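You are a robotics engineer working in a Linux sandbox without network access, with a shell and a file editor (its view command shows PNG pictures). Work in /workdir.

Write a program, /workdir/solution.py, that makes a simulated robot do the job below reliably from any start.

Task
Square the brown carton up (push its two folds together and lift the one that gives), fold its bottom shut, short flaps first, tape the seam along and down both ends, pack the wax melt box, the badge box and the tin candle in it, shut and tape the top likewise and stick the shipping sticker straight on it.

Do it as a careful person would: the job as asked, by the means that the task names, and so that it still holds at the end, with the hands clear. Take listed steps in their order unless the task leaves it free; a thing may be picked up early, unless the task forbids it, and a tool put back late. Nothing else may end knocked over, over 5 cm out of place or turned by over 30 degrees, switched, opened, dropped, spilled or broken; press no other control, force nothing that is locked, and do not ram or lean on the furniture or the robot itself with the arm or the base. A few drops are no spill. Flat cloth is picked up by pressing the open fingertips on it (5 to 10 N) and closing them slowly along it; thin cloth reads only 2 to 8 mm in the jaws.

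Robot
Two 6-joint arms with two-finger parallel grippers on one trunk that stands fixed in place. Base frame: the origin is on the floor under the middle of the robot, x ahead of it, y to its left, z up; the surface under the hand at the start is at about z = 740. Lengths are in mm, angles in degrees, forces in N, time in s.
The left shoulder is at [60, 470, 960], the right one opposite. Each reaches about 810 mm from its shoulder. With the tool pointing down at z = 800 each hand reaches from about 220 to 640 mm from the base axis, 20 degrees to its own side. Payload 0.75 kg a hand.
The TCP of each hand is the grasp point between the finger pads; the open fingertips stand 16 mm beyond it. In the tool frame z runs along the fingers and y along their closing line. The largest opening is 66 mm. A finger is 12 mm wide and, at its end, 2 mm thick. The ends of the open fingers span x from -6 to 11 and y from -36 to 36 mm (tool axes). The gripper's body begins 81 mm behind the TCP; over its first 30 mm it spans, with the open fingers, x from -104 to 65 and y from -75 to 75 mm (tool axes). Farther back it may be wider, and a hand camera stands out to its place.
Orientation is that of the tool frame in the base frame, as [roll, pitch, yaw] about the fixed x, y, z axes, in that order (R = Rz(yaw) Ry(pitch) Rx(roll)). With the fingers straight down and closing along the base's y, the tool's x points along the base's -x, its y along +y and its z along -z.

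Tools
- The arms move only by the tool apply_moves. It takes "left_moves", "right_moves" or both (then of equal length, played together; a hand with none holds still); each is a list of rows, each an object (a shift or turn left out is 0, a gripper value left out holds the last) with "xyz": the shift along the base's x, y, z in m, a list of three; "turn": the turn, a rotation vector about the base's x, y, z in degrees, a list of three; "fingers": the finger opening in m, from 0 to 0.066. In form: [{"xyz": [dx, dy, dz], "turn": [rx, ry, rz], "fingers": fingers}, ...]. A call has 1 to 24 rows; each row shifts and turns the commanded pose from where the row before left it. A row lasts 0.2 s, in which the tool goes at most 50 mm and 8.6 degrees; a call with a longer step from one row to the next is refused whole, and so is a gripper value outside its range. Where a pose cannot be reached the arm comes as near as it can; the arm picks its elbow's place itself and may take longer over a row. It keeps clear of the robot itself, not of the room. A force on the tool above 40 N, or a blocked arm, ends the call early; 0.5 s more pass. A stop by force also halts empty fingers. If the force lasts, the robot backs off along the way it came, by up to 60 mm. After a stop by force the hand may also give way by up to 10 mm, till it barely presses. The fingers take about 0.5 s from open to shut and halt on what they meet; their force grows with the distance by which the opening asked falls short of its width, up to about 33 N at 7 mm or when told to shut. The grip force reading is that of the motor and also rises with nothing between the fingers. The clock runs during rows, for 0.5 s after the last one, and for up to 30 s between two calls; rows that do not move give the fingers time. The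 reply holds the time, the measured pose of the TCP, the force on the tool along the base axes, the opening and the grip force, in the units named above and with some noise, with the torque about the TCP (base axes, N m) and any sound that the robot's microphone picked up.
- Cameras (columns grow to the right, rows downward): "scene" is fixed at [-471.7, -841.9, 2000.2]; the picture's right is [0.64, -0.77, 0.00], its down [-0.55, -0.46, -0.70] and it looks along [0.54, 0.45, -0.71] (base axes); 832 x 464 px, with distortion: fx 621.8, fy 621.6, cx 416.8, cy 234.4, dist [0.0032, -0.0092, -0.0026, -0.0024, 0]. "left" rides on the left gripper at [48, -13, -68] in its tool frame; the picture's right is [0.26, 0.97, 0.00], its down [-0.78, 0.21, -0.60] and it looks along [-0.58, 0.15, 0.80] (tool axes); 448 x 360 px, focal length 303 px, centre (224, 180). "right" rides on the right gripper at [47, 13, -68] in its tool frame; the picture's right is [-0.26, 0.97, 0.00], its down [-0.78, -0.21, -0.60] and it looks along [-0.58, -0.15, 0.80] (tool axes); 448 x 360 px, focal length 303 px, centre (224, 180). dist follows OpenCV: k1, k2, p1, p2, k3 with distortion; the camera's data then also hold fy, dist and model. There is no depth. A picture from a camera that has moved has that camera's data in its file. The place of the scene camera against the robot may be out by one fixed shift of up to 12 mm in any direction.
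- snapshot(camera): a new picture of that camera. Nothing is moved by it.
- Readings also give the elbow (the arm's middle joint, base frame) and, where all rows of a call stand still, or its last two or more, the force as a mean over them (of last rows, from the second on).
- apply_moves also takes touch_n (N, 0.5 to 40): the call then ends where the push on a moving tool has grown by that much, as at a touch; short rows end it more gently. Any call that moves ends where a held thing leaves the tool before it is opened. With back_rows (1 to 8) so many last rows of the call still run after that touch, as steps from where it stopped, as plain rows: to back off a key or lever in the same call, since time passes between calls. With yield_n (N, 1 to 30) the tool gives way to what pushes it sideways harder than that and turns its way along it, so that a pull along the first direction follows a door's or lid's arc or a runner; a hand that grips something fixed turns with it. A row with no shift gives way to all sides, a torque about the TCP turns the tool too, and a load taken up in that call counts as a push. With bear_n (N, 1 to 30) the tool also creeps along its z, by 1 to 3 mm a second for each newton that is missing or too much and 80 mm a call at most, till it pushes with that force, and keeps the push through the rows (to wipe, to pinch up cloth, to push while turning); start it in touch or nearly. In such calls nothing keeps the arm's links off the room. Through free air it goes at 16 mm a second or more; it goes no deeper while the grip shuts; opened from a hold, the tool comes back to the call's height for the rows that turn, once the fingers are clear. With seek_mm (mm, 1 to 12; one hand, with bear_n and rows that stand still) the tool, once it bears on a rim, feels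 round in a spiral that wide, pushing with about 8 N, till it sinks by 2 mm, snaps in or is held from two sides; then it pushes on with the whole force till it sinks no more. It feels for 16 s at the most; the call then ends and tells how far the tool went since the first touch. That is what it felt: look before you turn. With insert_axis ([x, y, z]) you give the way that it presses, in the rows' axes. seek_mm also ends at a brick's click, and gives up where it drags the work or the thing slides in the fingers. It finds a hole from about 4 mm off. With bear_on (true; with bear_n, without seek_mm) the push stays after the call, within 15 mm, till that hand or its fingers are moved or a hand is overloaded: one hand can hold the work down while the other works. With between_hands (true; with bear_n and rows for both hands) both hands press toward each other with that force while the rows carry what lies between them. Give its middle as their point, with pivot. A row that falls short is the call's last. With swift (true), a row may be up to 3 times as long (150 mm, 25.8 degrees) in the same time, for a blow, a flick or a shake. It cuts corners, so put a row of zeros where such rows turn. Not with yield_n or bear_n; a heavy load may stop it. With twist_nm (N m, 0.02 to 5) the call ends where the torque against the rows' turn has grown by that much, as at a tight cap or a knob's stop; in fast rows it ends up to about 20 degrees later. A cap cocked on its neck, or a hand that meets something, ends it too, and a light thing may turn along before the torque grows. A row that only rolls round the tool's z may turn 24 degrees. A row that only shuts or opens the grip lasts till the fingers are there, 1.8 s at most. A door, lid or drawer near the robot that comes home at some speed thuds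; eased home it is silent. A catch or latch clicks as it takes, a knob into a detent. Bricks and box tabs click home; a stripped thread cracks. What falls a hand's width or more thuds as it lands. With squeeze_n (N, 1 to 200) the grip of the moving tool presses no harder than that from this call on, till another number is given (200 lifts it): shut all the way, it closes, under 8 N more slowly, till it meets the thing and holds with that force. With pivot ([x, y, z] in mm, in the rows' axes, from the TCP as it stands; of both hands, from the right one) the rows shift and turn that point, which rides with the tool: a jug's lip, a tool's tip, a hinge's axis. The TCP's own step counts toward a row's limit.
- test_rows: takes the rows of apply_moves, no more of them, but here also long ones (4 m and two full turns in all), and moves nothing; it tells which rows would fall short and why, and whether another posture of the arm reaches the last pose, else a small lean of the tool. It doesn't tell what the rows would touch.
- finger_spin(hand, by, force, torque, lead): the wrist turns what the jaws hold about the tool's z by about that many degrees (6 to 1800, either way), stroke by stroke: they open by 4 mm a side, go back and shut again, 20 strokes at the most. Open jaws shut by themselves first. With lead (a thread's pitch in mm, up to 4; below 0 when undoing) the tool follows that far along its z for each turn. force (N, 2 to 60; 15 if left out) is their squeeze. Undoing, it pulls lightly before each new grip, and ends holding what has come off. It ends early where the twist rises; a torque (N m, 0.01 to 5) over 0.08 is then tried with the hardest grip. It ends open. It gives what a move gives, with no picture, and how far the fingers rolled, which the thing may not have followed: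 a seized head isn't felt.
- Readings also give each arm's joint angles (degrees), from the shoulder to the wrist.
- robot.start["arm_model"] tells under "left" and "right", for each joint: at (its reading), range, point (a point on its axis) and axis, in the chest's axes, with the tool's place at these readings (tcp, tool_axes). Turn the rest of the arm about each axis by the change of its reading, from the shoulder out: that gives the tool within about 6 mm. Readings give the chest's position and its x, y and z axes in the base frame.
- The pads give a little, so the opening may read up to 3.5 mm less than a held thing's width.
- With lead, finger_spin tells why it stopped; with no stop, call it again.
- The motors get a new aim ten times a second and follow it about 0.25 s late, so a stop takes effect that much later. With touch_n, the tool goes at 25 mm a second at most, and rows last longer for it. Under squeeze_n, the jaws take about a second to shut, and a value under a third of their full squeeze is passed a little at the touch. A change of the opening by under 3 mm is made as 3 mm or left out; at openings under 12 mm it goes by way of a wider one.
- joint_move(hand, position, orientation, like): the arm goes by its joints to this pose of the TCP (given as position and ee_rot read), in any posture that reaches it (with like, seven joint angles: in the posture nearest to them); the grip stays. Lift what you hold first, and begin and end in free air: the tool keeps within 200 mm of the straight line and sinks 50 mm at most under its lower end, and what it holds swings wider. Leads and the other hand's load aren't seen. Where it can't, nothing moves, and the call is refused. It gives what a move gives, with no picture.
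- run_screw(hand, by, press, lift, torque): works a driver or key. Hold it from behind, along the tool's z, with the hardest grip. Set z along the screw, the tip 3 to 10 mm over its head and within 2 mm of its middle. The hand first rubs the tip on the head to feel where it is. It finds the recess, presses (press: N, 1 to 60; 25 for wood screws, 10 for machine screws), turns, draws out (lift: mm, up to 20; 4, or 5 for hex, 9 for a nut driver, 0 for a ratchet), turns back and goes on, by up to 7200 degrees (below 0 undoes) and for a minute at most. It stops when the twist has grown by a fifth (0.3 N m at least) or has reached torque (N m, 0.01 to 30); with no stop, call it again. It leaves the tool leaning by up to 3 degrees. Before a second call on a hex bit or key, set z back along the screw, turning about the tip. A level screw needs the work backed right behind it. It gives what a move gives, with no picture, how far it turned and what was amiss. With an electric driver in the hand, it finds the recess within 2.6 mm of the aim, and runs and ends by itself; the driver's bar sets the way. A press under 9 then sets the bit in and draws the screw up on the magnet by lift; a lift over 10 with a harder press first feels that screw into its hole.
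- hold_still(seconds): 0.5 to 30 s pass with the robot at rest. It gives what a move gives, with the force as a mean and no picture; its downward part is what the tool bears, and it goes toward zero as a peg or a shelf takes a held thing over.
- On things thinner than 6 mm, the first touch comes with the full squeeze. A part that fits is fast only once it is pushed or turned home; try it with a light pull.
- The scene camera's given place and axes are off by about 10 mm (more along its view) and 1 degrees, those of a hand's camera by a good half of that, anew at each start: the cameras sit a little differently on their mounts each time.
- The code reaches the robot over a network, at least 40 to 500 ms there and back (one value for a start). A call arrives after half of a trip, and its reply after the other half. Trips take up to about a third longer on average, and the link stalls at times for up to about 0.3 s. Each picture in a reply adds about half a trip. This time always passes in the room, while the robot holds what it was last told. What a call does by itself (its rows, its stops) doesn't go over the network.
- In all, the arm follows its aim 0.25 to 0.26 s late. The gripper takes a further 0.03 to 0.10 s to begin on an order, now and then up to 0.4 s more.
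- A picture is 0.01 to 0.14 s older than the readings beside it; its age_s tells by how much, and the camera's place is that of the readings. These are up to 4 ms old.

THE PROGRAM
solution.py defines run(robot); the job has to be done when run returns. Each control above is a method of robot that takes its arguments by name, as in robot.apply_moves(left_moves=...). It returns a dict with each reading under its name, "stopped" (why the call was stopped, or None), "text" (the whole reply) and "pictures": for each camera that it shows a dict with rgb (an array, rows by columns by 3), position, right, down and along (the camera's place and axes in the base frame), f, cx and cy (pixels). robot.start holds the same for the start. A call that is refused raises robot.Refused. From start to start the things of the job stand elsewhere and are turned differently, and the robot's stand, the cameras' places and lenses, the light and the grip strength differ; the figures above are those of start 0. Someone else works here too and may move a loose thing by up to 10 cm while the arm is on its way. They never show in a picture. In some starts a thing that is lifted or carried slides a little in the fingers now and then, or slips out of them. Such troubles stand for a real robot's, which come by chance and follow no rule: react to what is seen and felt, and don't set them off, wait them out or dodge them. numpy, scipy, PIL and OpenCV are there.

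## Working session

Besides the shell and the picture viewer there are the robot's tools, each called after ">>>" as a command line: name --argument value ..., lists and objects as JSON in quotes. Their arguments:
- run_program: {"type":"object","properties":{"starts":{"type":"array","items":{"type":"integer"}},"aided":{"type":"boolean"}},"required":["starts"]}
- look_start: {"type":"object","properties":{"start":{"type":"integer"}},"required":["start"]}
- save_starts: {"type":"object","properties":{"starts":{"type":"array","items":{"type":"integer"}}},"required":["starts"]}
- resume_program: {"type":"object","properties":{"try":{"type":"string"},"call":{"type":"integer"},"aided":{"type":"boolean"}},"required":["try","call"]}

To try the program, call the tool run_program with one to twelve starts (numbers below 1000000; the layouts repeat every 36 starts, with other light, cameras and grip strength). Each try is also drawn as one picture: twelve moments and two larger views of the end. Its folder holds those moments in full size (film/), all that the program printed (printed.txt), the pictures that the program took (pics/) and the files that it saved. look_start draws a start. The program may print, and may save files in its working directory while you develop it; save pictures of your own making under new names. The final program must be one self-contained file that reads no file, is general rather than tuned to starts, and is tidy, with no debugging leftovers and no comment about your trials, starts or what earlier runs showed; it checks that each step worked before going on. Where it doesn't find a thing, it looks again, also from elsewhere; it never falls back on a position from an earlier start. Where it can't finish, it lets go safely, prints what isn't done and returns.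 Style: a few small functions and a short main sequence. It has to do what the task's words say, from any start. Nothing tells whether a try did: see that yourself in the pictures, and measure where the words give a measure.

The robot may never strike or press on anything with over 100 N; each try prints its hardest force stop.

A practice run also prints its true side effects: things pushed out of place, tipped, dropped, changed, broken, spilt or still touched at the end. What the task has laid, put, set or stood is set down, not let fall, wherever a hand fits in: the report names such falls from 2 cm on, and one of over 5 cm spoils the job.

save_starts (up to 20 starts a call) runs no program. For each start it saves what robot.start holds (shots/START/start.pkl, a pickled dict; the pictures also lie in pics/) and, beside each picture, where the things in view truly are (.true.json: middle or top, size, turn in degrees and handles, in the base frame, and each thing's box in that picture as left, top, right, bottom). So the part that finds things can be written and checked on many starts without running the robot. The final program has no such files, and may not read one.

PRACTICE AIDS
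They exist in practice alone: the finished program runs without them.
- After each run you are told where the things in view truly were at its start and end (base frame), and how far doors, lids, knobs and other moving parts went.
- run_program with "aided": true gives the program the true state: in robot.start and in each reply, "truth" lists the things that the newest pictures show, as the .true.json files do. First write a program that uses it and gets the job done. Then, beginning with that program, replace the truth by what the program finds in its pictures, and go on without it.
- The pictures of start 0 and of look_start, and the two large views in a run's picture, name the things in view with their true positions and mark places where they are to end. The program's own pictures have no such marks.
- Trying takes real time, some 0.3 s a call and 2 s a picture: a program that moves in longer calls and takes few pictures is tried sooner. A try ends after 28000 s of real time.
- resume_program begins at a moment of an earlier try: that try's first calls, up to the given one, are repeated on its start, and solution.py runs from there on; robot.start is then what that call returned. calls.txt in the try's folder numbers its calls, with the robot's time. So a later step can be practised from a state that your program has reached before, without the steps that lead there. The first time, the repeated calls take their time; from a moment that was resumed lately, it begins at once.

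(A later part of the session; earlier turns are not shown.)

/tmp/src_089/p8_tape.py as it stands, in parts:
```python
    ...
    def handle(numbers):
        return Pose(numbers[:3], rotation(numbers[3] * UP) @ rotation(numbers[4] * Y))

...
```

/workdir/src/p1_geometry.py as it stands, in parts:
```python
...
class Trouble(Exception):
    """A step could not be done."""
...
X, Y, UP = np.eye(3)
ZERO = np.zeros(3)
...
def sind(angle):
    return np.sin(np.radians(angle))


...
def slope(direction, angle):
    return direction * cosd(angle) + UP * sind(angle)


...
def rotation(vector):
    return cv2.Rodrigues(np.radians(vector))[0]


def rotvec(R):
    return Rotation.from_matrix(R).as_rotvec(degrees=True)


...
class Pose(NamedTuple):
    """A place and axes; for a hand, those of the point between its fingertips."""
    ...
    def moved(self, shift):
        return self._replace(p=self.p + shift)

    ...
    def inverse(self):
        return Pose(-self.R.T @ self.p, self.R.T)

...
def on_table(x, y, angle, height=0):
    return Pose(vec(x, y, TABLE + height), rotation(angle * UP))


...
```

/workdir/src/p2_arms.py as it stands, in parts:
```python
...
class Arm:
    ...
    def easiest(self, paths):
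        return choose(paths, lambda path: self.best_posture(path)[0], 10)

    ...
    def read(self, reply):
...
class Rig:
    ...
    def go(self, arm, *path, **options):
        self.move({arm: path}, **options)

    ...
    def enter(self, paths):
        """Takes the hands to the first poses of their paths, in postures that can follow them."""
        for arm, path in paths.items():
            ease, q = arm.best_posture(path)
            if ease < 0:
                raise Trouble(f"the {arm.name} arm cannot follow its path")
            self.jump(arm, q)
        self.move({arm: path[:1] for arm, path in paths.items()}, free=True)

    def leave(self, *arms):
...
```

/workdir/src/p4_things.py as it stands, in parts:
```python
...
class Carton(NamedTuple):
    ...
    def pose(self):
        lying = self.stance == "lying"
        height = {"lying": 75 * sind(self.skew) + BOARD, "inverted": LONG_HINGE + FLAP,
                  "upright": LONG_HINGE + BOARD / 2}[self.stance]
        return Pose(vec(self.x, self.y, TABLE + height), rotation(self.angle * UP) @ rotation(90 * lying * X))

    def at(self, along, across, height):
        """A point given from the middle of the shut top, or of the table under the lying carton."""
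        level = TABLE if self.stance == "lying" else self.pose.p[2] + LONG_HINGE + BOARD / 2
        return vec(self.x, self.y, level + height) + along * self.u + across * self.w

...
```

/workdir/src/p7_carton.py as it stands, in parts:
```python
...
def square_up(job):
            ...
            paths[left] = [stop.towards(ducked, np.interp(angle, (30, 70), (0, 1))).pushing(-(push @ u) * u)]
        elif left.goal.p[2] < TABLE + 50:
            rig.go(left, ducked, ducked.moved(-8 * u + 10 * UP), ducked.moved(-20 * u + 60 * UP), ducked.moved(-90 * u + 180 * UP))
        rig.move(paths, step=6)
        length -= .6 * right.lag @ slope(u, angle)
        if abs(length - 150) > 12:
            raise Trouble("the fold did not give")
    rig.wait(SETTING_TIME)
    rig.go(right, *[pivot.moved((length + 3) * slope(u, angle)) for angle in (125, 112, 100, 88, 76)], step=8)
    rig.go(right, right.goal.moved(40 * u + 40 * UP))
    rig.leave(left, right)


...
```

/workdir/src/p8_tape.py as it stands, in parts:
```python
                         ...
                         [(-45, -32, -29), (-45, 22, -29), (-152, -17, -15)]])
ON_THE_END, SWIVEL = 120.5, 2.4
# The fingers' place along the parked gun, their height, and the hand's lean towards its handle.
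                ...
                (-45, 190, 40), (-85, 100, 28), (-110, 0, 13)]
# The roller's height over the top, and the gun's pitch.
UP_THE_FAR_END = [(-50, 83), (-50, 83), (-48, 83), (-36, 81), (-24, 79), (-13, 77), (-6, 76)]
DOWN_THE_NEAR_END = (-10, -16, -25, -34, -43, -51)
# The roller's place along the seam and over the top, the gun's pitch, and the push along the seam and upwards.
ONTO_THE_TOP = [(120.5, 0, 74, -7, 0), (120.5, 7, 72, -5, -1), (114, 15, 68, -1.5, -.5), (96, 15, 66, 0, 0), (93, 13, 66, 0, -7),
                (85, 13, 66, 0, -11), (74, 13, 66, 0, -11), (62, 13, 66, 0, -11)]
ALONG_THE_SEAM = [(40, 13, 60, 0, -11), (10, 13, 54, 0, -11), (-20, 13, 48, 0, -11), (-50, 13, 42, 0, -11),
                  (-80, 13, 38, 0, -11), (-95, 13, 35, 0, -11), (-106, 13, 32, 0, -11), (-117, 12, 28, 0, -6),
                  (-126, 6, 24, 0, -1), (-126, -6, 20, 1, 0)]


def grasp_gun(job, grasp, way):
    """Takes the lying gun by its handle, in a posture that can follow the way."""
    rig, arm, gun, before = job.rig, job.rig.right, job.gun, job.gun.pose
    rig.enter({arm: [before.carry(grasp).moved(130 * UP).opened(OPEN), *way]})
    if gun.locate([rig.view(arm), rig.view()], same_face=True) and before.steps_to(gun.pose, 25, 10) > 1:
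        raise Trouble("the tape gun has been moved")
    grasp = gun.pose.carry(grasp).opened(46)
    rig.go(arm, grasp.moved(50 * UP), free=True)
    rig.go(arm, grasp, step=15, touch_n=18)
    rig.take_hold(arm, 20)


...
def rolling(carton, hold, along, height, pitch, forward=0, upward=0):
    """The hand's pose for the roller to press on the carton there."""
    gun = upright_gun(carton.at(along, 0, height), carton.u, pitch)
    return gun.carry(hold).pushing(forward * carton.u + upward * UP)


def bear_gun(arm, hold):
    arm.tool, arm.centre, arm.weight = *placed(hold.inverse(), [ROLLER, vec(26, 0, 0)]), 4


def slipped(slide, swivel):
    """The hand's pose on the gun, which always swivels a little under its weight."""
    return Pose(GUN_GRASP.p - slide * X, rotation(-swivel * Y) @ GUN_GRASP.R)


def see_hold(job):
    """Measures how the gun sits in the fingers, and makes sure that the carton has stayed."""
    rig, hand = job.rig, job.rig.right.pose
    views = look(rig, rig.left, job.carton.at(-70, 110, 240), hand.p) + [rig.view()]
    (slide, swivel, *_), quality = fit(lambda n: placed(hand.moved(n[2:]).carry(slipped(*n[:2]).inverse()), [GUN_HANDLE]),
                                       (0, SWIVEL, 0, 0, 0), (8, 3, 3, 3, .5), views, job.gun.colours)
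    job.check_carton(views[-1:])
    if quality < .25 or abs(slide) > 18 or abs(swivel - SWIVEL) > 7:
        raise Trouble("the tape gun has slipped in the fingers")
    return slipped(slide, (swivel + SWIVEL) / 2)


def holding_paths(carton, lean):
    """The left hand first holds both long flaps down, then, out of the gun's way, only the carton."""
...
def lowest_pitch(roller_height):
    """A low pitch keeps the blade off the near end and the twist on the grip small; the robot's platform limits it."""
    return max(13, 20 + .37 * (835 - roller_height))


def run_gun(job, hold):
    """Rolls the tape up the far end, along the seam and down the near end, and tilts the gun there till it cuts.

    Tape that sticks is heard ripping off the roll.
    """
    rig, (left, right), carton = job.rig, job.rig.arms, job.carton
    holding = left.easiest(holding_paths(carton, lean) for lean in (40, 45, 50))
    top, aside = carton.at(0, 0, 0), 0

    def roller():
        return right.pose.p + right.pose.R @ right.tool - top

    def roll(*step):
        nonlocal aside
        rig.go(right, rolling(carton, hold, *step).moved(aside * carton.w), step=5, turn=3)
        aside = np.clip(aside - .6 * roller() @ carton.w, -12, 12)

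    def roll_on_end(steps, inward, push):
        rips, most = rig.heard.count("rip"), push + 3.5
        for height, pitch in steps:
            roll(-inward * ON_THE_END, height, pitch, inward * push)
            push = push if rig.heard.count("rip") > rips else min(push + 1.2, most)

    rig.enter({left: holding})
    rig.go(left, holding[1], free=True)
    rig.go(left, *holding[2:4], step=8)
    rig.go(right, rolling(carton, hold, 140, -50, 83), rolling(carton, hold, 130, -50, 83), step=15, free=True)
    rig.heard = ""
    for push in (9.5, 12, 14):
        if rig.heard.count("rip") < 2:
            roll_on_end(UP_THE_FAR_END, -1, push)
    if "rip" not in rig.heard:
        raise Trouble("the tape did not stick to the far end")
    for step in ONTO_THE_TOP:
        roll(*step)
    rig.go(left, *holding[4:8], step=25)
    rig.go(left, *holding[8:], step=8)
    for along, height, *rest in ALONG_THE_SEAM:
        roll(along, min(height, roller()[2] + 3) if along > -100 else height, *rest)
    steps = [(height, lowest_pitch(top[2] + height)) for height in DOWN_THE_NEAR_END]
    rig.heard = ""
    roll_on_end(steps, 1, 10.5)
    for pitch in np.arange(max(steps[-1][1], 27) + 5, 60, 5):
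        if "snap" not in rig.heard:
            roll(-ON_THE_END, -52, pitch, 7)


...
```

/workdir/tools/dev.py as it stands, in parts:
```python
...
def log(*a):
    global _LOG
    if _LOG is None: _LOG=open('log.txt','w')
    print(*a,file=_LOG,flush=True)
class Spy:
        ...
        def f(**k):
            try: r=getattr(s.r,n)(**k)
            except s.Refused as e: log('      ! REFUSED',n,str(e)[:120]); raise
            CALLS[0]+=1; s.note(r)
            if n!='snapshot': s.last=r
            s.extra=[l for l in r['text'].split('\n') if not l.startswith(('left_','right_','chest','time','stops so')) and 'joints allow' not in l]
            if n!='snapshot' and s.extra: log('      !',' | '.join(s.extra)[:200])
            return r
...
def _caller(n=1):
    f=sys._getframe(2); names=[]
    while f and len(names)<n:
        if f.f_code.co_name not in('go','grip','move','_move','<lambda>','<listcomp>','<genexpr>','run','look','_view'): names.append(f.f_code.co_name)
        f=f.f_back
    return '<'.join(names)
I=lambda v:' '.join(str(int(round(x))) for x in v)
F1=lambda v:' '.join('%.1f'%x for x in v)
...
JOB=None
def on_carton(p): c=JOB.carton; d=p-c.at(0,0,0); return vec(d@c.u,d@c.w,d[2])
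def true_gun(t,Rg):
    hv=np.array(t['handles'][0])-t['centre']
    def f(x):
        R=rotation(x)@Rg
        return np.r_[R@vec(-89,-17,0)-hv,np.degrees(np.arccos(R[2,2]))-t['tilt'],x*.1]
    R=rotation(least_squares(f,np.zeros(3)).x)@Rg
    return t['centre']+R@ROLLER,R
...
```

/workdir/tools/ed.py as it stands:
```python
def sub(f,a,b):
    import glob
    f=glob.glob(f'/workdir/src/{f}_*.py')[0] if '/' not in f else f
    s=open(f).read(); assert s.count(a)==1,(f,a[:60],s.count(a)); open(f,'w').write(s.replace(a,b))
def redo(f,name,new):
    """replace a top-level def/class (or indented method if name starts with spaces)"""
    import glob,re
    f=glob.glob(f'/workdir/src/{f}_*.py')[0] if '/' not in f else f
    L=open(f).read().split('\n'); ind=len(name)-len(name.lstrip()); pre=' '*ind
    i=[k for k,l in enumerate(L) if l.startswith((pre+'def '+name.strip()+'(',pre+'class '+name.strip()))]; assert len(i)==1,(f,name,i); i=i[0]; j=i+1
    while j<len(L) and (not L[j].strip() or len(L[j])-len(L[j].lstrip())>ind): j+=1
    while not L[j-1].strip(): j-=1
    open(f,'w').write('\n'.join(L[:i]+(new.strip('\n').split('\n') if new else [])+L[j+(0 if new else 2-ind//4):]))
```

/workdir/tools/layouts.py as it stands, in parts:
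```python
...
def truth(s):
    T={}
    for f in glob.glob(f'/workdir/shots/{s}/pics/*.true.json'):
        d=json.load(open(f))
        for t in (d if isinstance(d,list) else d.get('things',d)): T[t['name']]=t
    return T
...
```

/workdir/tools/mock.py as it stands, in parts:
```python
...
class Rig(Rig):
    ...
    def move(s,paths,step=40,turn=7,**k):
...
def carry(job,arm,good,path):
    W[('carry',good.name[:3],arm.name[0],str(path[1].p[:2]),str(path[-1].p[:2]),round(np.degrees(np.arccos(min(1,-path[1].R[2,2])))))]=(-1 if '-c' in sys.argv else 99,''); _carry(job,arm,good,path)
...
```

```bash
cd /workdir; python3 tools/rips.py 089 n 14 | cut -c1-250; cat tools/mockall; sed -n 1,60p src/p8b_label.py
```

```text
089_13 bot 105,11,7,48* 124,12,-5,40 127,15,-9,34 111,3,-20,86* 110,5,-28,85 109,10,-38,90 109,11,-46,88 109,13,-54,88 109,13,-60,87 104,13,-51,30 102,12,-49,30 103,13,-49,30 102,13,-49,26 105,14,-50,36 True
089_13 top 94,12,9,30* 125,11,-7,38 105,3,-12,92* 104,6,-18,86 102,9,-26,82 101,10,-33,84 99,10,-41,78 98,12,-47,75 97,13,-46,31 100,15,-47,34 101,14,-44,39 105,15,-45,45 108,13,-45,50 True
089_15 bot 105,8,9,41* 126,11,-7,38 108,1,-18,77* 106,4,-25,76 106,6,-34,73 105,9,-43,78 105,9,-51,84 104,8,-59,86 100,12,-48,29 99,10,-49,28 100,10,-47,26 98,8,-46,24 100,11,-45,26 103,11,-45,36 True
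089_15 top  end
089_17 bot 95,3,9,37* 119,7,6,6* 126,8,-7,37 110,-4,-18,82* 108,-2,-25,89 108,2,-34,86 106,1,-43,91 106,2,-52,89 106,3,-60,87 99,3,-47,35 99,4,-47,31 99,4,-47,28 101,6,-45,34 104,7,-45,38 True
089_17 top  end
090_17 bot 123,7,0,26* 126,8,-5,34 111,0,-14,80* 108,-1,-24,84 108,3,-33,84 107,5,-41,80 106,6,-51,88 105,6,-57,80 99,7,-47,27 100,7,-47,29 98,7,-46,25 100,8,-47,30 103,9,-46,38 106,8,-45,35 True
090_17 top 95,4,9,34* 125,3,-6,37 104,-6,-10,78* 102,-3,-15,80 101,0,-25,75 99,3,-31,70 98,3,-40,71 96,4,-47,72 97,6,-46,32 97,7,-45,26 99,5,-44,36 102,6,-44,38 105,6,-44,47 True
090_24 bot 92,2,8,43* 104,3,8,37* 127,6,-7,42 111,-5,-18,88* 110,-2,-26,90 107,0,-37,89 107,2,-45,89 107,2,-54,94 107,3,-61,93 99,5,-48,25 98,3,-47,27 98,4,-45,27 99,4,-45,29 102,6,-44,36 True
090_3 bot 92,3,9,49* 103,2,9,47* 125,4,-8,34 111,-4,-22,94* 111,-2,-28,89 109,1,-38,95 109,3,-47,92 109,3,-56,92 109,3,-63,95 101,3,-49,40 99,3,-48,29 98,4,-47,27 101,6,-47,33 105,5,-47,37 True
090_3 top 91,-2,10,57* 125,-2,-7,33 105,-10,-12,87* 104,-6,-17,88* 103,-6,-25,89 101,-2,-33,80*! 100,-0,-42,88 99,-2,-50,87* True
090_34 bot 93,11,9,39* 121,14,2,29* 125,13,-6,37 102,-1,-15,72*! 101,4,-23,73 101,10,-32,75 101,10,-41,77 101,11,-50,82 101,11,-58,75 False
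090_34 bot  end
090_34 bot 125,10,-7,34 104,-3,-15,73 101,0,-24,81 99,3,-33,84 95,2,-44,92 94,0,-51,93 93,0,-59,94 99,9,-48,31 98,9,-46,25 97,9,-45,25 99,11,-45,18 102,12,-45,31 103,10,-43,38 False
090_34 bot  end
090_34 bot  end
090_8 bot 93,1,6,41* 126,3,-8,28 114,-4,-18,80* 113,-3,-26,87* 113,-1,-35,85 113,1,-43,87* 113,2,-52,81 113,2,-58,81 109,2,-51,51 108,1,-51,45 108,1,-48,52 108,1,-49,50 110,3,-49,53! True
090_8 top 93,-0,6,44* 125,-2,-10,34 110,-6,-14,89* 109,-4,-19,92 107,-4,-29,94* 106,-4,-36,91 105,-2,-46,89*! 103,-0,-53,93* True
#!/bin/bash
cd /workdir; (python3 tools/mock.py "$@" $(seq 0 17) > /tmp/m1.txt 2>&1 &  python3 tools/mock.py "$@" $(seq 18 35) > /tmp/m2.txt 2>&1; wait); cat /tmp/m1.txt /tmp/m2.txt | grep -v '^[0-9]* [0-9]*s$' | tr -s ' ' | tr -d '.'


# ---------------------------------------------------------------- the shut carton

TURNING_PLACES = [(x, -110 - 20 * k, angle) for x, angle in ((330, 2), (315, 8)) for k in range(5)]


def clasping_paths(job, carton, place, turning):
    """Both hands' paths to hold the carton by its long sides and take it to the place, turned over or not.

    One hand is open and the other nearly shut, so that three points are sure to bear.
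    """
    def tips(arm, part, lift, off=0, push=10):
        x, y, angle = carton[:3] + part * (vec(*place) - carton[:3])
        turn, inward = 180 * part * turning, -arm.side * Y
        lean = 12 - turn / 7.5
        height = 108 * sind(turn) + max(126 * cosd(turn), -54 * cosd(turn)) if turning else carton.pose.p[2] - TABLE
        body = on_table(x, y, angle, height + lift).carry(Pose(ZERO, rotation(turn * Y)))
        hand = Pose(-(79 + off) * inward + (0 if turning else 32) * UP, frame(slope(inward, -lean), UP if turning else -UP))
        return body.carry(hand).opened(OPEN if arm.side > 0 or off > 30 else 15).pushing(push * body.R @ inward)

    lift = 20 if turning else 5
    return {arm: [tips(arm, 0, 150, 50, 0), tips(arm, 0, 0, 20, 0), tips(arm, 0, 0, 0, 0), tips(arm, 0, 0),
                  *[tips(arm, part, lift) for part in np.linspace(0, 1, 13)],
                  tips(arm, 1, -3), tips(arm, 1, 0, 0, 0), tips(arm, 1, 0, 20, 0), tips(arm, 1, 170, 40, 0)]
            for arm in job.rig.arms}


def clasp(job, place, turning=False):
    rig, carton = job.rig, job.carton
    paths = clasping_paths(job, carton, place, turning)
    job.approach(paths, Carton(*place, stance="upright") if turning else carton.put(place))
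    for first, last, step in ((1, 2, 30), (2, 4, 8), (4, -4, 20), (-4, -2, 8), (-2, None, 25)):
        rig.move({arm: path[first:last] for arm, path in paths.items()}, step=step, turn=6, free=first == 1)
    rig.leave(*rig.arms)


def turn_over(job):
    """Turns the carton end over end onto its taped bottom; first it is moved, if there is no room for that."""
    carton = Carton(*job.see_carton()[:4], 90, 90, 90, 90, "inverted")
    if seam_is_taped(job, carton).mean() < .5:
        job.carton = job.carton if job.carton.stance == "upright" else Carton(*carton[:4], stance="upright")
        return True
    job.carton = carton

    def sweep(start, place):
        path = clasping_paths(job, start, place, True)[job.rig.left]
        flared = Carton(*place, left=-70, right=-70, stance="upright")
        return [part for pose in path[1:-1] for part in placed(pose, HAND_PARTS)] + flared.parts()

    place = job.clear_place(TURNING_PLACES, lambda place: sweep(carton.put(place), place))
    clasp(job, place, turning=carton.is_at(place) or job.room(sweep(carton, place)) > 12)


def open_out(job):
    """Bends the long top flaps outwards, to make room for the hand."""
    carton = job.see_carton()
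    if max(carton.left, carton.right) < -19:
        return True
    bend(job, {arm: arm.side * carton.w for arm in job.rig.arms}, max(carton.left, carton.right), -70,
```

```bash
cd /workdir
python3 - <<'E'
exec(open('tools/ed.py').read())
sub('p7','''    rig.go(right, *[pivot.moved((length + 3) * slope(u, angle)) for angle in (125, 112, 100, 88, 76)], step=8)
    rig.go(right, right.goal.moved(40 * u + 40 * UP))
''','''    back = [pivot.moved((length + off) * slope(u, angle)) for angle, off in ((125, 2), (114, 5), (104, 10), (97, 20))]
    rig.go(right, *back, back[-1].moved(50 * UP), step=8)
''')
sub('p2','''        self.move({arm: path[:1] for arm, path in paths.items()}, free=True)
''','''        self.move({arm: path[:1] for arm, path in paths.items()}, free=True, squeeze_n=200)
''')
sub('p8b','''        body = on_table(x, y, angle, height + lift).carry(Pose(ZERO, rotation(turn * Y)))
''','''        body = on_table(x + 15 * sind(turn), y, angle, height + lift + 55 * sind(turn) ** 2)
        body = body.carry(Pose(ZERO, rotation(turn * Y)))
''')
E
sed -n 60,160p src/p8b_label.py; grep -n "squeeze" src/*.py; cat tools/mock.py | head -80
```

```text
        return True
    bend(job, {arm: arm.side * carton.w for arm in job.rig.arms}, max(carton.left, carton.right), -70,
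         lambda angle: (58, 20), (0, 25, -25), carton._replace(left=-42, right=-42))


# ---------------------------------------------------------------- the sticker

STICKER_PLACE = vec(14, 30, 0)  # along and across the carton's top
PEELING = [(0, 0), (-10, 3), (-30, 10), (-55, 30), (-80, 70), (-90, 130)]  # along the sticker, and up
LAYING = [(-25, 130), (-25, 85), (-25, 55), (-28, 45), (-34, 35), (-39, 25), (-42, 16), (-44, 9), (-45, 4)]
LETTING_GO = [(-49, 4), (-54, 5), (-60, 8), (-75, 16), (-100, 40), (-110, 120)]


def peeling_path(feeder, grasp, twist):
    peel = [feeder.carry(Pose(vec(along * cosd(twist) ** 1.5 - 71, 0, 37.5 + up), np.eye(3))).carry(grasp)
            for along, up in PEELING]
    before = peel[0].moved(-45 * peel[0].R[:, 2])
    return [before.moved(110 * UP).opened(OPEN), before.opened(30), *peel]


def laying_path(carton, grasp):
    return [Pose(carton.at(*STICKER_PLACE + (along, 0, up)), carton.pose.R @ rotation(7 * Y)).carry(grasp)
            for along, up in LAYING + LETTING_GO]


def pressing_path(carton):
    presses = [Pose(carton.at(*STICKER_PLACE + (along, 0, 1)), frame(leaning(-carton.w, 25), carton.w))
               for along in (26, 0, -22, -42, 40)]
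    return [presses[0].moved(100 * UP - 110 * carton.w).opened(OPEN), *presses]


def peel_sticker(job):
    """The left fingers take the sticker's free end, straight on or over a corner; gives their grasp on it."""
    rig, arm, obstacles = job.rig, job.rig.left, cKDTree(cloud(job.carton.parts()))
    job.find(job.feeder)

    def way_with(twist, side):
        grasp = Pose(-np.clip(twist, -26, 26) * Y, rotation(twist * slope(X, 65)) @ frame(slope(X, -25), side * Y))
        return grasp, peeling_path(job.feeder.pose, grasp, twist) + laying_path(job.carton, grasp)

    grasp, path = choose((way_with(twist, side) for twist in sorted(range(-72, 73, 12), key=abs) for side in (1, -1)),
                         lambda way: leeway(arm, way[1], obstacles, way[1][1:7]), 12)
    rig.enter({arm: path})
    rig.go(arm, path[1], free=True)
    rig.go(arm, path[2], step=10, free=True)
    rig.grip(arm, 0, squeeze_n=12)
    rig.go(arm, *path[3:3 + len(PEELING)], step=12, free=True)
    return grasp


def lay_sticker(job, grasp):
    """The left hand lays it down, and draws back from under its end while the right fingertips press it on."""
    rig, (left, right) = job.rig, job.rig.arms
    rig.enter({right: pressing_path(job.carton)})
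    carton, quality = place_carton([rig.view(), rig.view(right)], job.carton)
    if quality > .5 and not carton.is_at(job.carton[:3], 8, 4):
        job.carton = carton
    job.expect()
    path, (_, *presses) = laying_path(job.carton, grasp), pressing_path(job.carton)
    rig.go(left, path[0], free=True)
    rig.go(left, *path[1:len(LAYING)], step=6)
    rig.go(right, presses[0].moved(40 * UP).opened(20), free=True)
    for k, press in enumerate(presses):
        rig.go(right, press.moved(12 * UP), press.pushing(-10 * UP), step=6)
        if k == 1:
            rig.grip(left, 10)
            rig.go(left, *path[len(LAYING):-1], step=6)
            rig.go(left, path[-1])
        rig.go(right, press.moved(12 * UP), step=6)
    rig.go(right, presses[-1].moved(100 * UP))
    rig.leave(left, right)


def sticker_on(job):
    """The sticker's place along and across the carton's top and its turn there, if it is seen."""
    carton = job.carton

    def shape(numbers):
        pose = Pose(carton.at(*numbers[:2], .5), rotation((carton.angle + numbers[2]) * UP))
        return placed(pose, [block(ZERO, (114, 76, .2))])

    numbers, quality = best_fit(shape, [STICKER_PLACE], (20, 20, 15), job.views, WHITE)
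    return numbers if quality > .5 else None


def label(job):
    job.see_carton()
    place = sticker_on(job)
    if place is None:
        if is_in_sealing_place(job, 35, 15):
            lay_sticker(job, peel_sticker(job))
        return False
    if abs(wrap(place[2], 90)) > 8:
        raise Trouble("the sticker is on, but askew")
    return True
src/p2_arms.py:214:    def take_hold(self, arm, width, squeeze=200):
src/p2_arms.py:215:        self.grip(arm, 0, squeeze_n=squeeze)
src/p2_arms.py:248:        self.move({arm: path[:1] for arm, path in paths.items()}, free=True, squeeze_n=200)
src/p6_goods.py:52:    rig.take_hold(arm, good.size[1], squeeze=12)
src/p8b_label.py:105:    rig.grip(arm, 0, squeeze_n=12)
import sys,glob,time,traceback,collections,os,json
sys.path.insert(0,'/workdir/tools')
from layouts import truth
exec(''.join(open(f).read() for f in sorted(glob.glob('/workdir/src/p*.py'))))
np.set_printoptions(precision=0,suppress=True,linewidth=200)
W={}; FRONT=float(os.environ.get('FRONT',200))
def caller():
    f=sys._getframe(2); names=[]
    while f:
        if f.f_code.co_name=='repeat': return names[-1]
        names.append(f.f_code.co_name); f=f.f_back
    return names[0]
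def note(k,v,extra=''):
    if v<W.get(k,(1e9,))[0]: W[k]=(round(float(v)),extra)
class Rig(Rig):
    def __init__(s,r):
        s.left=Arm('left',1,vec(340,220,1030)); s.right=Arm('right',-1,vec(360,-400,1030)); s.arms=(s.left,s.right); s.heard=''; s.table_front,s.table_left=FRONT,420; s.robot=type('R',(),{'Refused':KeyError})
        for a in s.arms:
            a.mount=Pose(vec(48,-13*a.side,-84),frame(vec(-.58,.15*a.side,.8),vec(.26*a.side,.97,0))); s.jump(a,vec(45,15,85,0,80,45)); a.opening=66; a.force=a.torque=ZERO
    def jump(s,a,q): a.q=q; a.pose=a.goal=a.forward(q)
    def move(s,paths,step=40,turn=7,**k):
        c=caller()
        for a,path in paths.items():
            for p in path:
                n=a.goal.steps_to(p,30,12)
                for i in range(1,n+1):
                    x=a.goal.towards(p,i/n); a.q=a.nearest(a.postures(x),a.q); e=a.follow([x],a.q)[0]; note((c,a.name[0],'ease'),e,(x.p,a.q))
                    H=cloud(placed(x,HAND_PARTS))
                    if x.p[2]<950:
                        note((c,a.name[0],'feeder'),s.feeder.query(H,distance_upper_bound=40)[0].min())
                        note((c,a.name[0],'platform'),np.maximum(H[:,0]-178,H[:,2]-845).min(),x.p)
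                a.pose=a.goal=p.opened(None)
                if p.fingers: a.opening=p.fingers
        s.heard+='rip rip '+'snap'*int(abs(s.right.pose.R[2,0])>.78)
    def take_hold(s,a,w,**k): a.opening=w
    def touch_table(s,arms): return {a:742 for a in arms}
    def wait(s,t): pass
    def view(s,a=None): return None
    def back_off(s,*arms):
        if len(arms)>1: raise
        super().back_off(*arms)
Thing.locate=lambda s,*a,**k:True
fit_carton=lambda v,g:(g[0],1)
place_carton=lambda v,c:(c,1)
if os.path.exists('/workdir/tools/mock_extra.py'): exec(open('/workdir/tools/mock_extra.py').read())
_cp=Job.clear_place
def cp(s,places,sweep):
    p=_cp(s,places,sweep); g=gap(s.rig.feeder,sweep(p)); note((caller(),'carton','feeder'),g,np.array(p))
    if places.index(p): W[(caller(),'place',str(np.round(p)))]=(0,'')
    return p
Job.clear_place=cp
_carry=carry
def carry(job,arm,good,path):
    W[('carry',good.name[:3],arm.name[0],str(path[1].p[:2]),str(path[-1].p[:2]),round(np.degrees(np.arccos(min(1,-path[1].R[2,2])))))]=(-1 if '-c' in sys.argv else 99,''); _carry(job,arm,good,path)
EXTRA=json.load(open('/workdir/tools/truths.json')) if os.path.exists('/workdir/tools/truths.json') else {}
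def setup(s):
    T=truth(s); T.update(EXTRA.get(str(s),{})); job=Job(None)
    for t,n in zip((*job.goods,job.gun),('wax melt box','badge box','tin candle','red tape gun')):
        d=T.get(n) or dict(centre=(450,-620) if 'gun' in n else (240,420),yaw=0); t.pose=t.lying(*d['centre'][:2],d['yaw'])
    k=T['shipping sticker']; job.feeder.pose=job.feeder.lying(*(vec(*k['centre'])+26*heading(k['yaw']+90))[:2],k['yaw']+90); job.gun_place=job.gun.pose
    c=T.get('brown carton') or dict(centre=(420,-250,0),yaw=-90); job.carton=Carton(*(vec(*c['centre'])+75*heading(c['yaw']))[:2],c['yaw'],2)
    job.rig.table_front=275 if s in (12,15,23,25,29,33,34) else 210; job.rig.table_left=float(os.environ.get('LEFT',410 if s in (7,8,9,13,20,24,31,32,34) else 458))
    job.rig.feeder=cKDTree(cloud(placed(job.feeder.pose,job.feeder.solids)))
    return job
if __name__=='__main__':
  S=[int(a) for a in sys.argv[1:] if a.isdigit()] or range(36)
  for s in S:
    W.clear(); job=setup(s); t=time.time()
    try:
        for name,step in list(STEPS.items())[1:]: step(job)
    except Exception as e: print(s,'FAIL',name,traceback.format_exc()[-500:] if not isinstance(e,Trouble) else e)
    lim={'ease':4,'feeder':10,'platform':3}
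    print(s,'%.0fs'%(time.time()-t),*[f"\n    {' '.join(map(str,k))} {v[0]} {v[1]}".replace('array','') for k,v in W.items() if v[0]<lim.get(k[2],1) or '-v' in sys.argv and v[0]<40])
```

```bash
cd /workdir; cp -r src src_090; python3 - <<'E'
exec(open('tools/ed.py').read())
s=open('src/p8_tape.py').read()
i=s.index("# The roller's height over the top, and the gun's pitch."); j=s.index("def grasp_gun")
s=s[:i]+'''# The roller's height over the top, and the gun's pitch.
UP_THE_FAR_END = [(-47, 83), (-40, 82), (-33, 81), (-26, 79), (-19, 78), (-13, 77), (-8, 76)]
DOWN_THE_NEAR_END = (-13, -19, -26, -33, -40, -47)
# The roller's place along the seam and over the top, the gun's pitch, and the push along the seam and upwards.
ONTO_THE_TOP = [(120.5, -8, 76, -3, 0), (120.5, 0, 74, -3, 0), (120.5, 7, 72, -3, -1), (114, 15, 68, -1.5, -.5),
                (96, 15, 66, 0, 0), (93, 13, 66, 0, -7), (85, 13, 66, 0, -11), (74, 13, 66, 0, -11), (62, 13, 66, 0, -11)]
ALONG_THE_SEAM = [(40, 13, 60, 0, -11), (10, 13, 54, 0, -11), (-20, 13, 48, 0, -11), (-50, 13, 42, 0, -11),
                  (-80, 13, 38, 0, -11), (-95, 13, 35, 0, -11), (-106, 13, 32, 0, -11), (-117, 12, 28, 0, -6),
                  (-126, 6, 24, 0, -1), (-126, -10, 22, 1, 0)]


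'''+s[j:]
s=s.replace("ON_THE_END, SWIVEL = 120.5, 2.4","ON_THE_END, SWIVEL, MOST_TWIST = 120.5, 5, 26")
s=s.replace("return slipped(slide, (swivel + SWIVEL) / 2)","return slipped(slide, .7 * swivel + .3 * SWIVEL)")
s=s.replace("return max(13, 20 + .37 * (835 - roller_height))","return 20 + .37 * max(0, 835 - roller_height)")
open('src/p8_tape.py','w').write(s)
redo('p8','run_gun','''
def run_gun(job, hold):
    """Rolls the tape up the far end, along the seam and down the near end, and tilts the gun there till it cuts.

    Tape that sticks is heard ripping off the roll. A push on an end makes the handle give way in the fingers,
    so there the roller is pressed on by twisting the hand on the handle.
    """
    rig, (left, right), carton = job.rig, job.rig.arms, job.carton
    holding = left.easiest(holding_paths(carton, lean) for lean in (40, 45, 50))
    top, aside = carton.at(0, 0, 0), 0

    def roller():
        return right.pose.p + right.pose.R @ right.tool - top

    def roll(*step, twist=0, side=0):
        nonlocal aside
        twisted = hold._replace(R=rotation(twist * UP) @ hold.R)
        bear_gun(right, twisted)
        rig.go(right, rolling(carton, twisted, *step).moved((aside + side) * carton.w), step=5, turn=3)
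        aside = np.clip(aside - .6 * (roller() @ carton.w - side), -12, 12)

    def roll_on_end(steps, inward, twist=0, side=0):
        rips, push = rig.heard.count("rip"), 3
        for height, pitch in steps:
            while True:
                sticks = rig.heard.count("rip") > rips
                twist = min(twist + (1.5 if sticks else 3), MOST_TWIST)
                roll(-inward * ON_THE_END, height, pitch, inward * push, twist=inward * twist, side=side)
                push = np.clip(push + .2 * inward * right.lag @ carton.u, 2, 8)
                if rig.heard.count("rip") > rips or twist >= 18:
                    break
        return twist, push

    rig.enter({left: holding})
    rig.go(left, holding[1], free=True)
    rig.go(left, *holding[2:4], step=8)
    rig.go(right, rolling(carton, hold, 140, -47, 83), rolling(carton, hold, 128, -47, 83), step=15, free=True)
    rig.heard = ""
    for twist, side in ((0, 0), (18, -6), (18, 6)):
        if rig.heard.count("rip") < 2:
            roll_on_end(UP_THE_FAR_END, -1, twist, side)
    if "rip" not in rig.heard:
        raise Trouble("the tape did not stick to the far end")
    for step in ONTO_THE_TOP:
        roll(*step)
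    rig.go(left, *holding[4:8], step=25)
    rig.go(left, *holding[8:], step=8)
    for along, height, *rest in ALONG_THE_SEAM:
        roll(along, min(height, roller()[2] + 3) if along > -100 else height, *rest)
    steps = [(height, lowest_pitch(top[2] + height)) for height in DOWN_THE_NEAR_END]
    twist, push = roll_on_end(steps, 1)
    rig.heard = ""
    for pitch in np.arange(max(steps[-1][1], 30) + 5, 64, 5):
        if "snap" not in rig.heard:
            twist = max(twist - 3, 6)
            roll(-ON_THE_END, steps[-1][0], pitch, push, twist=twist)
    roll(-ON_THE_END - 5, steps[-1][0], 60)
''')
E
cat > tools/xt.py <<'E'

_m2=Rig.move
def _move2(s,paths,*a,**k):
    _m2(s,paths,*a,**k)
    arm=s.right
    if _caller()=='roll' and (on_carton(arm.pose.p+arm.pose.R@arm.tool)[2]<4):
        s.robot.snapshot(camera='scene'); t=s.robot.truth.get('red tape gun'); f=sys._getframe(2).f_locals
        g=arm.pose.carry(f['twisted'].inverse())
        if t:
            p,R=true_gun(t,g.R); log('   @ tw',f['twist'],'goal',f['step'][1:3],'true',F1(on_carton(p)),'pitch %.0f'%np.degrees(np.arctan2(-R[2,0],R[:,0]@JOB.carton.u)),'rot',I(rotvec(g.R.T@R)))
Rig.move=_move2
E
python3 tools/mock.py 0 8 34 | tr -s ' '; sed -i 's/s.heard+=.rip rip .+/s.heard+=os.environ.get("RIP","rip rip ")*(not os.environ.get("RARE") or np.random.rand()<.1)+/' tools/mock.py; RARE=1 python3 tools/mock.py 0 8 34 | tr -s ' '; grep -n "^====" runs/090_start34/log.txt runs/090_start17/log.txt
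```

```text
0 10s 
 turn_over place [ 330 -130 2] 0 
 shift place [ 330 -130 2] 0 
8 12s 
 park l feeder 9 
 slide_flat place [ 340 -357 -90] 0 
 square_up l ease 0 (([ 340., -176., 744.]), ([ 62., 70., 37., 24., 43., -132.])) 
 stand_on_end place [ 315 -165 -62] 0 
 drag place [ 367 -170 -3] 0 
 turn_over place [ 330 -170 2] 0 
 drag place [321. -94. -47.] 0 
 drag place [ 336. -123. -32.] 0 
 twist 0 (np.float64(12.0), ([90., 79., 45.]))
34 11s
0 FAIL taping the top the tape did not stick to the far end
0 9s 
 turn_over place [ 330 -130 2] 0 
 shift place [ 330 -130 2] 0 
8 13s 
 park l feeder 9 
 slide_flat place [ 340 -357 -90] 0 
 square_up l ease 0 (([ 340., -176., 744.]), ([ 62., 70., 37., 24., 43., -132.])) 
 stand_on_end place [ 315 -165 -62] 0 
 drag place [ 367 -170 -3] 0 
 turn_over place [ 330 -170 2] 0 
 drag place [321. -94. -47.] 0 
 drag place [ 336. -123. -32.] 0 
 twist 0 (np.float64(12.0), ([90., 79., 45.]))
34 11s
runs/090_start34/log.txt:1:==== find_everything call 0 real 0 sim 0.0
runs/090_start34/log.txt:27:==== clear_the_bench call 40 real 157 sim 46.9
runs/090_start34/log.txt:109:==== erect call 134 real 561 sim 209.5
runs/090_start34/log.txt:217:==== stand call 226 real 926 sim 333.6
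runs/090_start34/log.txt:231:==== shut_bottom call 243 real 998 sim 359.7
runs/090_start34/log.txt:323:==== tape_bottom call 315 real 1329 sim 480.8
runs/090_start34/log.txt:778:==== FAILED Traceback (most recent call last):
runs/090_start17/log.txt:1:==== find_everything call 0 real 0 sim 0.0
runs/090_start17/log.txt:28:==== clear_the_bench call 42 real 178 sim 59.4
runs/090_start17/log.txt:91:==== erect call 117 real 565 sim 204.8
runs/090_start17/log.txt:175:==== stand call 183 real 887 sim 311.0
runs/090_start17/log.txt:189:==== shut_bottom call 200 real 968 sim 338.8
runs/090_start17/log.txt:281:==== tape_bottom call 272 real 1342 sim 468.2
runs/090_start17/log.txt:387:==== flip call 370 real 1767 sim 639.1
runs/090_start17/log.txt:409:==== flare call 388 real 1847 sim 674.5
runs/090_start17/log.txt:441:==== fill call 412 real 1959 sim 727.8
runs/090_start17/log.txt:507:==== shut_top call 494 real 2264 sim 866.6
runs/090_start17/log.txt:608:==== tape_top call 574 real 2616 sim 1006.3
runs/090_start17/log.txt:720:==== sticker call 679 real 3147 sim 1188.5
runs/090_start17/log.txt:755:==== gun_back call 717 real 3359 sim 1264.0
runs/090_start17/log.txt:770:==== end call 734 real 3412 sim 1290.4
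```

```bash
cd /workdir; tools/bd from=090_start34:tape_bottom last=tape_bottom x=xt
```

```text
resume 090_start34 call 315
```

>>> resume_program --try "090_start34" --call 315 --aided true

```text
start 34: the program ran to its end; ended at 1231 s after 567 calls; force stops 0; side effects: none; picture: runs/091_start34/film.png
truly, at the start (base frame, mm): wax melt box middle [346.0, 175.0, 756.0], turned -127.0 degrees; brown carton inside top [371.0, -219.0, 818.0], turned -76.0 degrees; badge box middle [502.0, 0.0, 754.0], turned -100.0 degrees; tin candle middle [406.0, 11.0, 758.0], turned -114.0 degrees; shipping sticker middle [613.0, 97.0, 815.0], turned -113.0 degrees; brown carton left bottom flap middle [325.0, -200.0, 748.0], turned to 0.0 degrees (shut 90.0, open 0.0); brown carton left wall middle [407.0, -179.0, 748.0], turned to 2.0 degrees (shut 90.0, open 0.0); brown carton front bottom flap middle [328.0, -230.0, 742.0], turned to 0.0 degrees (shut 90.0, open 0.0); brown carton left top flap middle [490.0, -159.0, 748.0], turned to 0.0 degrees (shut 90.0, open 0.0); brown carton front top flap middle [501.0, -187.0, 742.0], turned to 0.0 degrees (shut 90.0, open 0.0); brown carton back bottom flap middle [364.0, -375.0, 751.0], turned to 0.0 degrees (shut 90.0, open 0.0); brown carton back wall middle [450.0, -354.0, 751.0], turned to 178.0 degrees (shut 90.0, open 0.0); brown carton right bottom flap middle [375.0, -404.0, 744.0], turned to -0.0 degrees (shut 90.0, open 0.0); brown carton right wall middle [458.0, -384.0, 744.0], turned to 2.0 degrees (shut 90.0, open 0.0); brown carton back top flap middle [537.0, -333.0, 751.0], turned to 0.0 degrees (shut 90.0, open 0.0); brown carton right top flap middle [540.0, -363.0, 744.0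], turned to -0.0 degrees (shut 90.0, open 0.0)
truly, at the end (base frame, mm): brown carton middle [390.0, -184.0, 866.0], turned 1.0 degrees; wax melt box middle [346.0, 175.0, 756.0], turned -127.0 degrees; brown carton inside top [388.0, -108.0, 911.0], turned 1.0 degrees; tin candle middle [440.0, 259.0, 758.0], turned 26.0 degrees; shipping sticker middle [613.0, 97.0, 815.0], turned -113.0 degrees; brown carton front bottom flap middle [389.0, -146.0, 917.0], turned to 90.1 degrees (shut 90.0, open 0.0); brown carton left bottom flap middle [323.0, -111.0, 913.0], turned to 90.0 degrees (shut 90.0, open 0.0); brown carton back wall middle [393.0, -31.0, 866.0], turned to 92.5 degrees (shut 90.0, open 0.0); brown carton back bottom flap middle [394.0, -69.0, 917.0], turned to 90.3 degrees (shut 90.0, open 0.0); brown carton front top flap middle [390.0, -184.0, 778.0], turned to 1.1 degrees (shut 90.0, open 0.0); brown carton left wall middle [285.0, -110.0, 866.0], turned to 87.5 degrees (shut 90.0, open 0.0); red tape gun middle [435.0, -654.0, 769.0], turned 5.0 degrees; brown carton left top flap middle [285.0, -110.0, 782.0], turned to 0.0 degrees (shut 90.0, open 0.0); brown carton right top flap middle [498.0, -105.0, 782.0], turned to -0.0 degrees (shut 90.0, open 0.0); label feeder middle [637.0, 87.0, 777.0], turned -113.0 degrees
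truly, parts that move: brown carton left bottom flap turns from 90 (shut) to 0 (open) degrees: 0 at the start, 0 to 144.8 on the way, 90 at the end; brown carton left wall turns from 90 (shut) to 0 (open) degrees: 2 at the start, 2 to 135 on the way, 87.5 at the end; brown carton front bottom flap turns from 90 (shut) to 0 (open) degrees: 0 at the start, -0.1 to 90.3 on the way, 90.1 at the end; brown carton left top flap turns from 90 (shut) to 0 (open) degrees: 0 at the start, 0 to 0 on the way, 0 at the end; brown carton front top flap turns from 90 (shut) to 0 (open) degrees: 0 at the start, -1.4 to 3.5 on the way, 1.1 at the end; brown carton back bottom flap turns from 90 (shut) to 0 (open) degrees: 0 at the start, -7.9 to 90.3 on the way, 90.3 at the end; brown carton back wall turns from 90 (shut) to 0 (open) degrees: 178 at the start, 45 to 178 on the way, 92.5 at the end; brown carton right bottom flap turns from 90 (shut) to 0 (open) degrees: -0 at the start, -0 to 146.2 on the way, 90 at the end
FAILED tape_bottom
```

```bash
cd /workdir; cat > tools/tl <<'E'
#!/bin/bash
# tl RUN [first last]: compact tape log
grep -E '\] roll r|heard|##|   @|====' /workdir/runs/$1/log.txt | sed -E 's/ q [-0-9 ]*$//; s/\] roll r [-0-9. ]* e/] e/; s/^ *//; s/! heard: /   /' | awk '/^@/{printf " %s", $0; next}{printf "\n%s", $0}' | sed -n "${2:-1},${3:-70}p" | cut -c1-${W:-170}
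E
chmod +x tools/tl; tools/tl 091_start34 1 75
```

```text
==== tape_bottom call 315 real 0 sim 482.1
## taped False
## [318] look_at tape gun 423.4 -645.6 5.2 8.8 | true ([426.0, -643.0, 769.0], 6.0, 0)
## [322] grasp_gun tape gun 424.5 -644.9 5.8 8.9 | true ([426.0, -643.0, 769.0], 6.0, 0)
## hold: roller nominal 135.6 3.1 -20.9 fit 135.8 17.2 -22.7 raw  [np.float64(0.77)] true ('134.6 25.4 -19.0', '-0.1 5.7 -0.2') @ tw -3 goal (-47, 83) true 122.4 8.0 -46.
   rip @ tw -15 goal (-47, 83) true 122.8 9.9 -47.6 pitch 82 rot 0 2 -3 @ tw -16.5 goal (-40, 82) true 121.4 10.4 -41.9 pitch 82 rot 2 2 -3
   rip @ tw -18.0 goal (-33, 81) true 119.9 9.1 -37.2 pitch 81 rot 2 2 -4 @ tw -19.5 goal (-26, 79) true 122.3 9.6 -28.1 pitch 79 rot 2 2 -4 @ tw -21.0 goal (-19, 78) tru
   rip @ tw -22.5 goal (-13, 77) true 122.6 10.0 -17.0 pitch 77 rot 1 2 -4 @ tw -24.0 goal (-8, 76) true 120.8 10.2 -13.0 pitch 77 rot 2 1 -5 @ tw 0 goal (-8, 76) true 12
   rip
   rip, rip
   rip, rip
   rip
   rip, rip
   rip, rip @ tw 0 goal (np.float64(7.084416145215982), 38) true -61.6 11.0 10.7 pitch 33 rot -1 2 5
   rip @ tw 0 goal (np.float64(6.112028953369077), 35) true -76.2 10.9 10.1 pitch 30 rot -1 2 5 @ tw 0 goal (13, 32) true -89.4 11.0 12.3 pitch 29 rot 0 3 5 @ tw 0 goal (
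   snap, rip @ tw 15 goal (-13, 20.0) true -120.3 9.0 -28.8 pitch 24 rot -1 2 0 @ tw 16.5 goal (-19, 20.0) true -121.2 11.1 -32.6 pitch 24 rot -1 2 1 @ tw 18.0 goal (-26,
   rip @ tw 19.5 goal (-33, 20.0) true -117.0 13.8 -44.1 pitch 22 rot -2 3 2 @ tw 21.0 goal (-40, 20.0) true -114.0 10.5 -47.0 pitch 21 rot -1 3 3 @ tw 22.5 goal (-47, 20
   snap
## [449] see_carton inverted 387.5 -110.9 -1.8 87.3 flaps 90 90 90 90 q 0.92 (2s) | true 387.9 -107.5 866.3 az -1.3 uz -0.00 vz -1.00 th 87 ft=0 fb=90 rb=90 bt=1 bb=90 lt
## shows 01111111111111 06666666666666
## taped False
## [452] look_at tape gun 439.7 -649.1 4.3 8.5 | true ([442.0, -647.0, 769.0], 5.0, 0)
## [456] grasp_gun tape gun 440.5 -649.5 4.7 9.2 | true ([442.0, -647.0, 769.0], 5.0, 0)
## TROUBLE the carton has been moved
## hold: roller nominal 135.3 4.2 -20.7 fit 135.3 4.2 -20.7 raw  [np.float64(0.84)] true ('134.8 25.8 -19.0', '0.2 5.6 -0.1')
## [493] see_carton inverted 387.7 -111.6 -1.5 87.5 flaps 90 90 90 90 q 0.91 (1s) | true 387.8 -107.5 866.3 az -1.3 uz 0.00 vz -1.00 th 87 ft=0 fb=90 rt=0 rb=90 bt=1 bb=9
## shows 01111111111111 06666666666666
## taped False
## [496] look_at tape gun 372.2 -658.4 3.8 2.2 8.9 | true ([374.0, -656.0, 769.0], 4.0, 0)
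## [499] look_at tape gun 372.9 -658.2 3.9 8.9 | true ([374.0, -656.0, 769.0], 4.0, 0)
## [503] grasp_gun tape gun 372.9 -658.2 4.6 9.1 | true ([374.0, -656.0, 769.0], 4.0, 0)
## [513] look_at tape gun 418.1 -649.7 4.7 8.6 | true ([420.0, -647.0, 769.0], 5.0, 0)
## [517] grasp_gun tape gun 418.4 -650.5 4.8 9.0 | true ([420.0, -647.0, 769.0], 5.0, 0)
## hold: roller nominal 136.0 2.4 -21.4 fit 136.2 16.4 -22.6 raw  [np.float64(0.76)] true ('134.3 23.9 -21.8', '-1.7 6.0 -0.5') @ tw -3 goal (-47, 83) true 120.9 7.2 -47.
   rip @ tw -18 goal (-47, 83) true 121.0 9.1 -49.2 pitch 83 rot 1 2 -4 @ tw -19.5 goal (-40, 82) true 120.9 8.0 -43.6 pitch 82 rot 0 2 -4
   rip @ tw -21.0 goal (-33, 81) true 119.4 9.9 -37.9 pitch 82 rot 1 2 -5 @ tw -22.5 goal (-26, 79) true 119.3 13.1 -30.7 pitch 80 rot 3 3 -5 @ tw -24.0 goal (-19, 78) tr
   rip @ tw -25.5 goal (-13, 77) true 118.8 13.6 -18.5 pitch 78 rot 3 3 -5 @ tw -26 goal (-8, 76) true 119.7 13.4 -15.9 pitch 77 rot 3 3 -5 @ tw 0 goal (-8, 76) true 121.
   rip
   rip
   rip, rip
   rip, rip
   rip @ tw 0 goal (np.float64(7.247960009647727), 42) true -25.6 13.9 11.4 pitch 35 rot -1 3 7
   rip @ tw 0 goal (np.float64(4.795626209661123), 38) true -55.2 13.2 11.8 pitch 31 rot -1 3 7
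   rip @ tw 0 goal (np.float64(3.3596317963122146), 35) true -71.3 15.0 11.0 pitch 29 rot -1 4 7 @ tw 0 goal (13, 32) true -87.9 15.6 10.3 pitch 29 rot -1 4 5 @ tw 0 goal
   snap @ tw 11 goal (-47, np.int64(55)) true -116.9 27.6 -66.6 pitch 59 rot -2 8 -6 @ tw 0 goal (-47, 60) true -169.6 30.5 -74.9 pitch 74 rot 0 7 -14
## [647] see_carton inverted 411.9 -112.5 3.9 87.6 flaps 90 90 90 90 q 0.92 (2s) | true 411.5 -110.1 866.3 az 4.3 uz -0.00 vz -1.00 th 88 ft=1 fb=90 rb=90 bt=0 bb=90 lt=0
## shows 01111111111111 07766666666666
## taped False
## [664] see_carton inverted 373.5 -107.9 -3.1 87.7 flaps 90 90 90 90 q 0.93 (2s) | true 373.2 -106.5 866.3 az -2.9 uz -0.00 vz -1.00 th 88 ft=1 fb=90 rt=0 rb=90 bt=0 bb=
## shows 01111111111111 07776666565555
## taped False
## [667] look_at tape gun 436.2 -656.2 3.2 8.4 | true ([439.0, -653.0, 769.0], 4.0, 0)
## [671] grasp_gun tape gun 437.1 -655.1 3.8 9.2 | true ([439.0, -653.0, 769.0], 4.0, 0)
   thud | stopped in row 12 (right hand): the held thing left the tool; the commanded pose is now the measured one
## TROUBLE a move was stopped: stopped in row 12 (right hand): the held thing left the tool; the commanded pose is now the measured one
## shows 01111111111111 07776666565555
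## taped False
## [687] look_at tape gun 509.4 -461.8 145.4 2.4 7.7 | true ([512.0, -461.0, 767.0], 147.0, 176)
## [690] look_at tape gun 507.1 -463.4 145.8 7.5 | true ([510.0, -464.0, 767.0], 147.0, 174)
## [694] grasp_gun tape gun 506.9 -465.3 146.4 8.9 | true ([510.0, -465.0, 767.0], 146.0, 175)
## [704] look_at tape gun 385.0 -657.3 -174.8 7.5 | true ([387.0, -652.0, 767.0], -176.0, 176)
## [708] grasp_gun tape gun 384.9 -656.9 -176.1 8.8 | true ([388.0, -653.0, 767.0], -176.0, 176)
## TROUBLE a move was stopped: stopped in row 1 (right hand): the held thing left the tool; the commanded pose is now the measured one
## [720] look_at tape gun 369.7 -611.7 -19.8 1.0 7.1 | true ([368.0, -607.0, 767.0], -18.0, 175)
## [723] look_at tape gun 371.4 -613.0 -20.1 8.2 | true ([368.0, -607.0, 767.0], -18.0, 175)
## [727] grasp_gun tape gun 368.5 -608.7 -18.4 8.7 | true ([368.0, -607.0, 767.0], -18.0, 175)
## [738] look_at tape gun 376.4 -651.1 -171.1 7.6 | true ([379.0, -648.0, 767.0], -171.0, 176)
## [742] grasp_gun tape gun 375.6 -650.8 -171.2 9.2 | true ([379.0, -648.0, 767.0], -171.0, 176)
## [753] look_at tape gun 415.2 -652.6 5.3 8.6 | true ([417.0, -650.0, 769.0], 6.0, 0)
## [757] grasp_gun tape gun 415.5 -653.1 5.4 9.0 | true ([417.0, -650.0, 769.0], 6.0, 0)
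## hold: roller nominal 134.5 2.5 -21.2 fit 134.6 16.4 -22.7 raw  [np.float64(0.77)] true ('132.2 21.1 -22.0', '-2.1 4.9 -0.6') @ tw -3 goal (-47, 83) true 121.7 6.9 -48.
   rip @ tw -18 goal (-47, 83) true 119.7 8.0 -49.9 pitch 84 rot 0 1 -5 @ tw -19.5 goal (-40, 82) true 121.5 8.7 -44.0 pitch 82 rot 0 1 -4
   rip @ tw -21.0 goal (-33, 81) true 121.1 11.1 -38.2 pitch 81 rot 3 2 -4 @ tw -22.5 goal (-26, 79) true 121.0 10.5 -33.0 pitch 79 rot 2 2 -4 @ tw -24.0 goal (-19, 78) t
   rip @ tw -25.5 goal (-13, 77) true 120.6 12.3 -18.8 pitch 77 rot 3 2 -5 @ tw -26 goal (-8, 76) true 118.6 12.2 -13.8 pitch 77 rot 3 2 -6 @ tw 0 goal (-8, 76) true 120.
```

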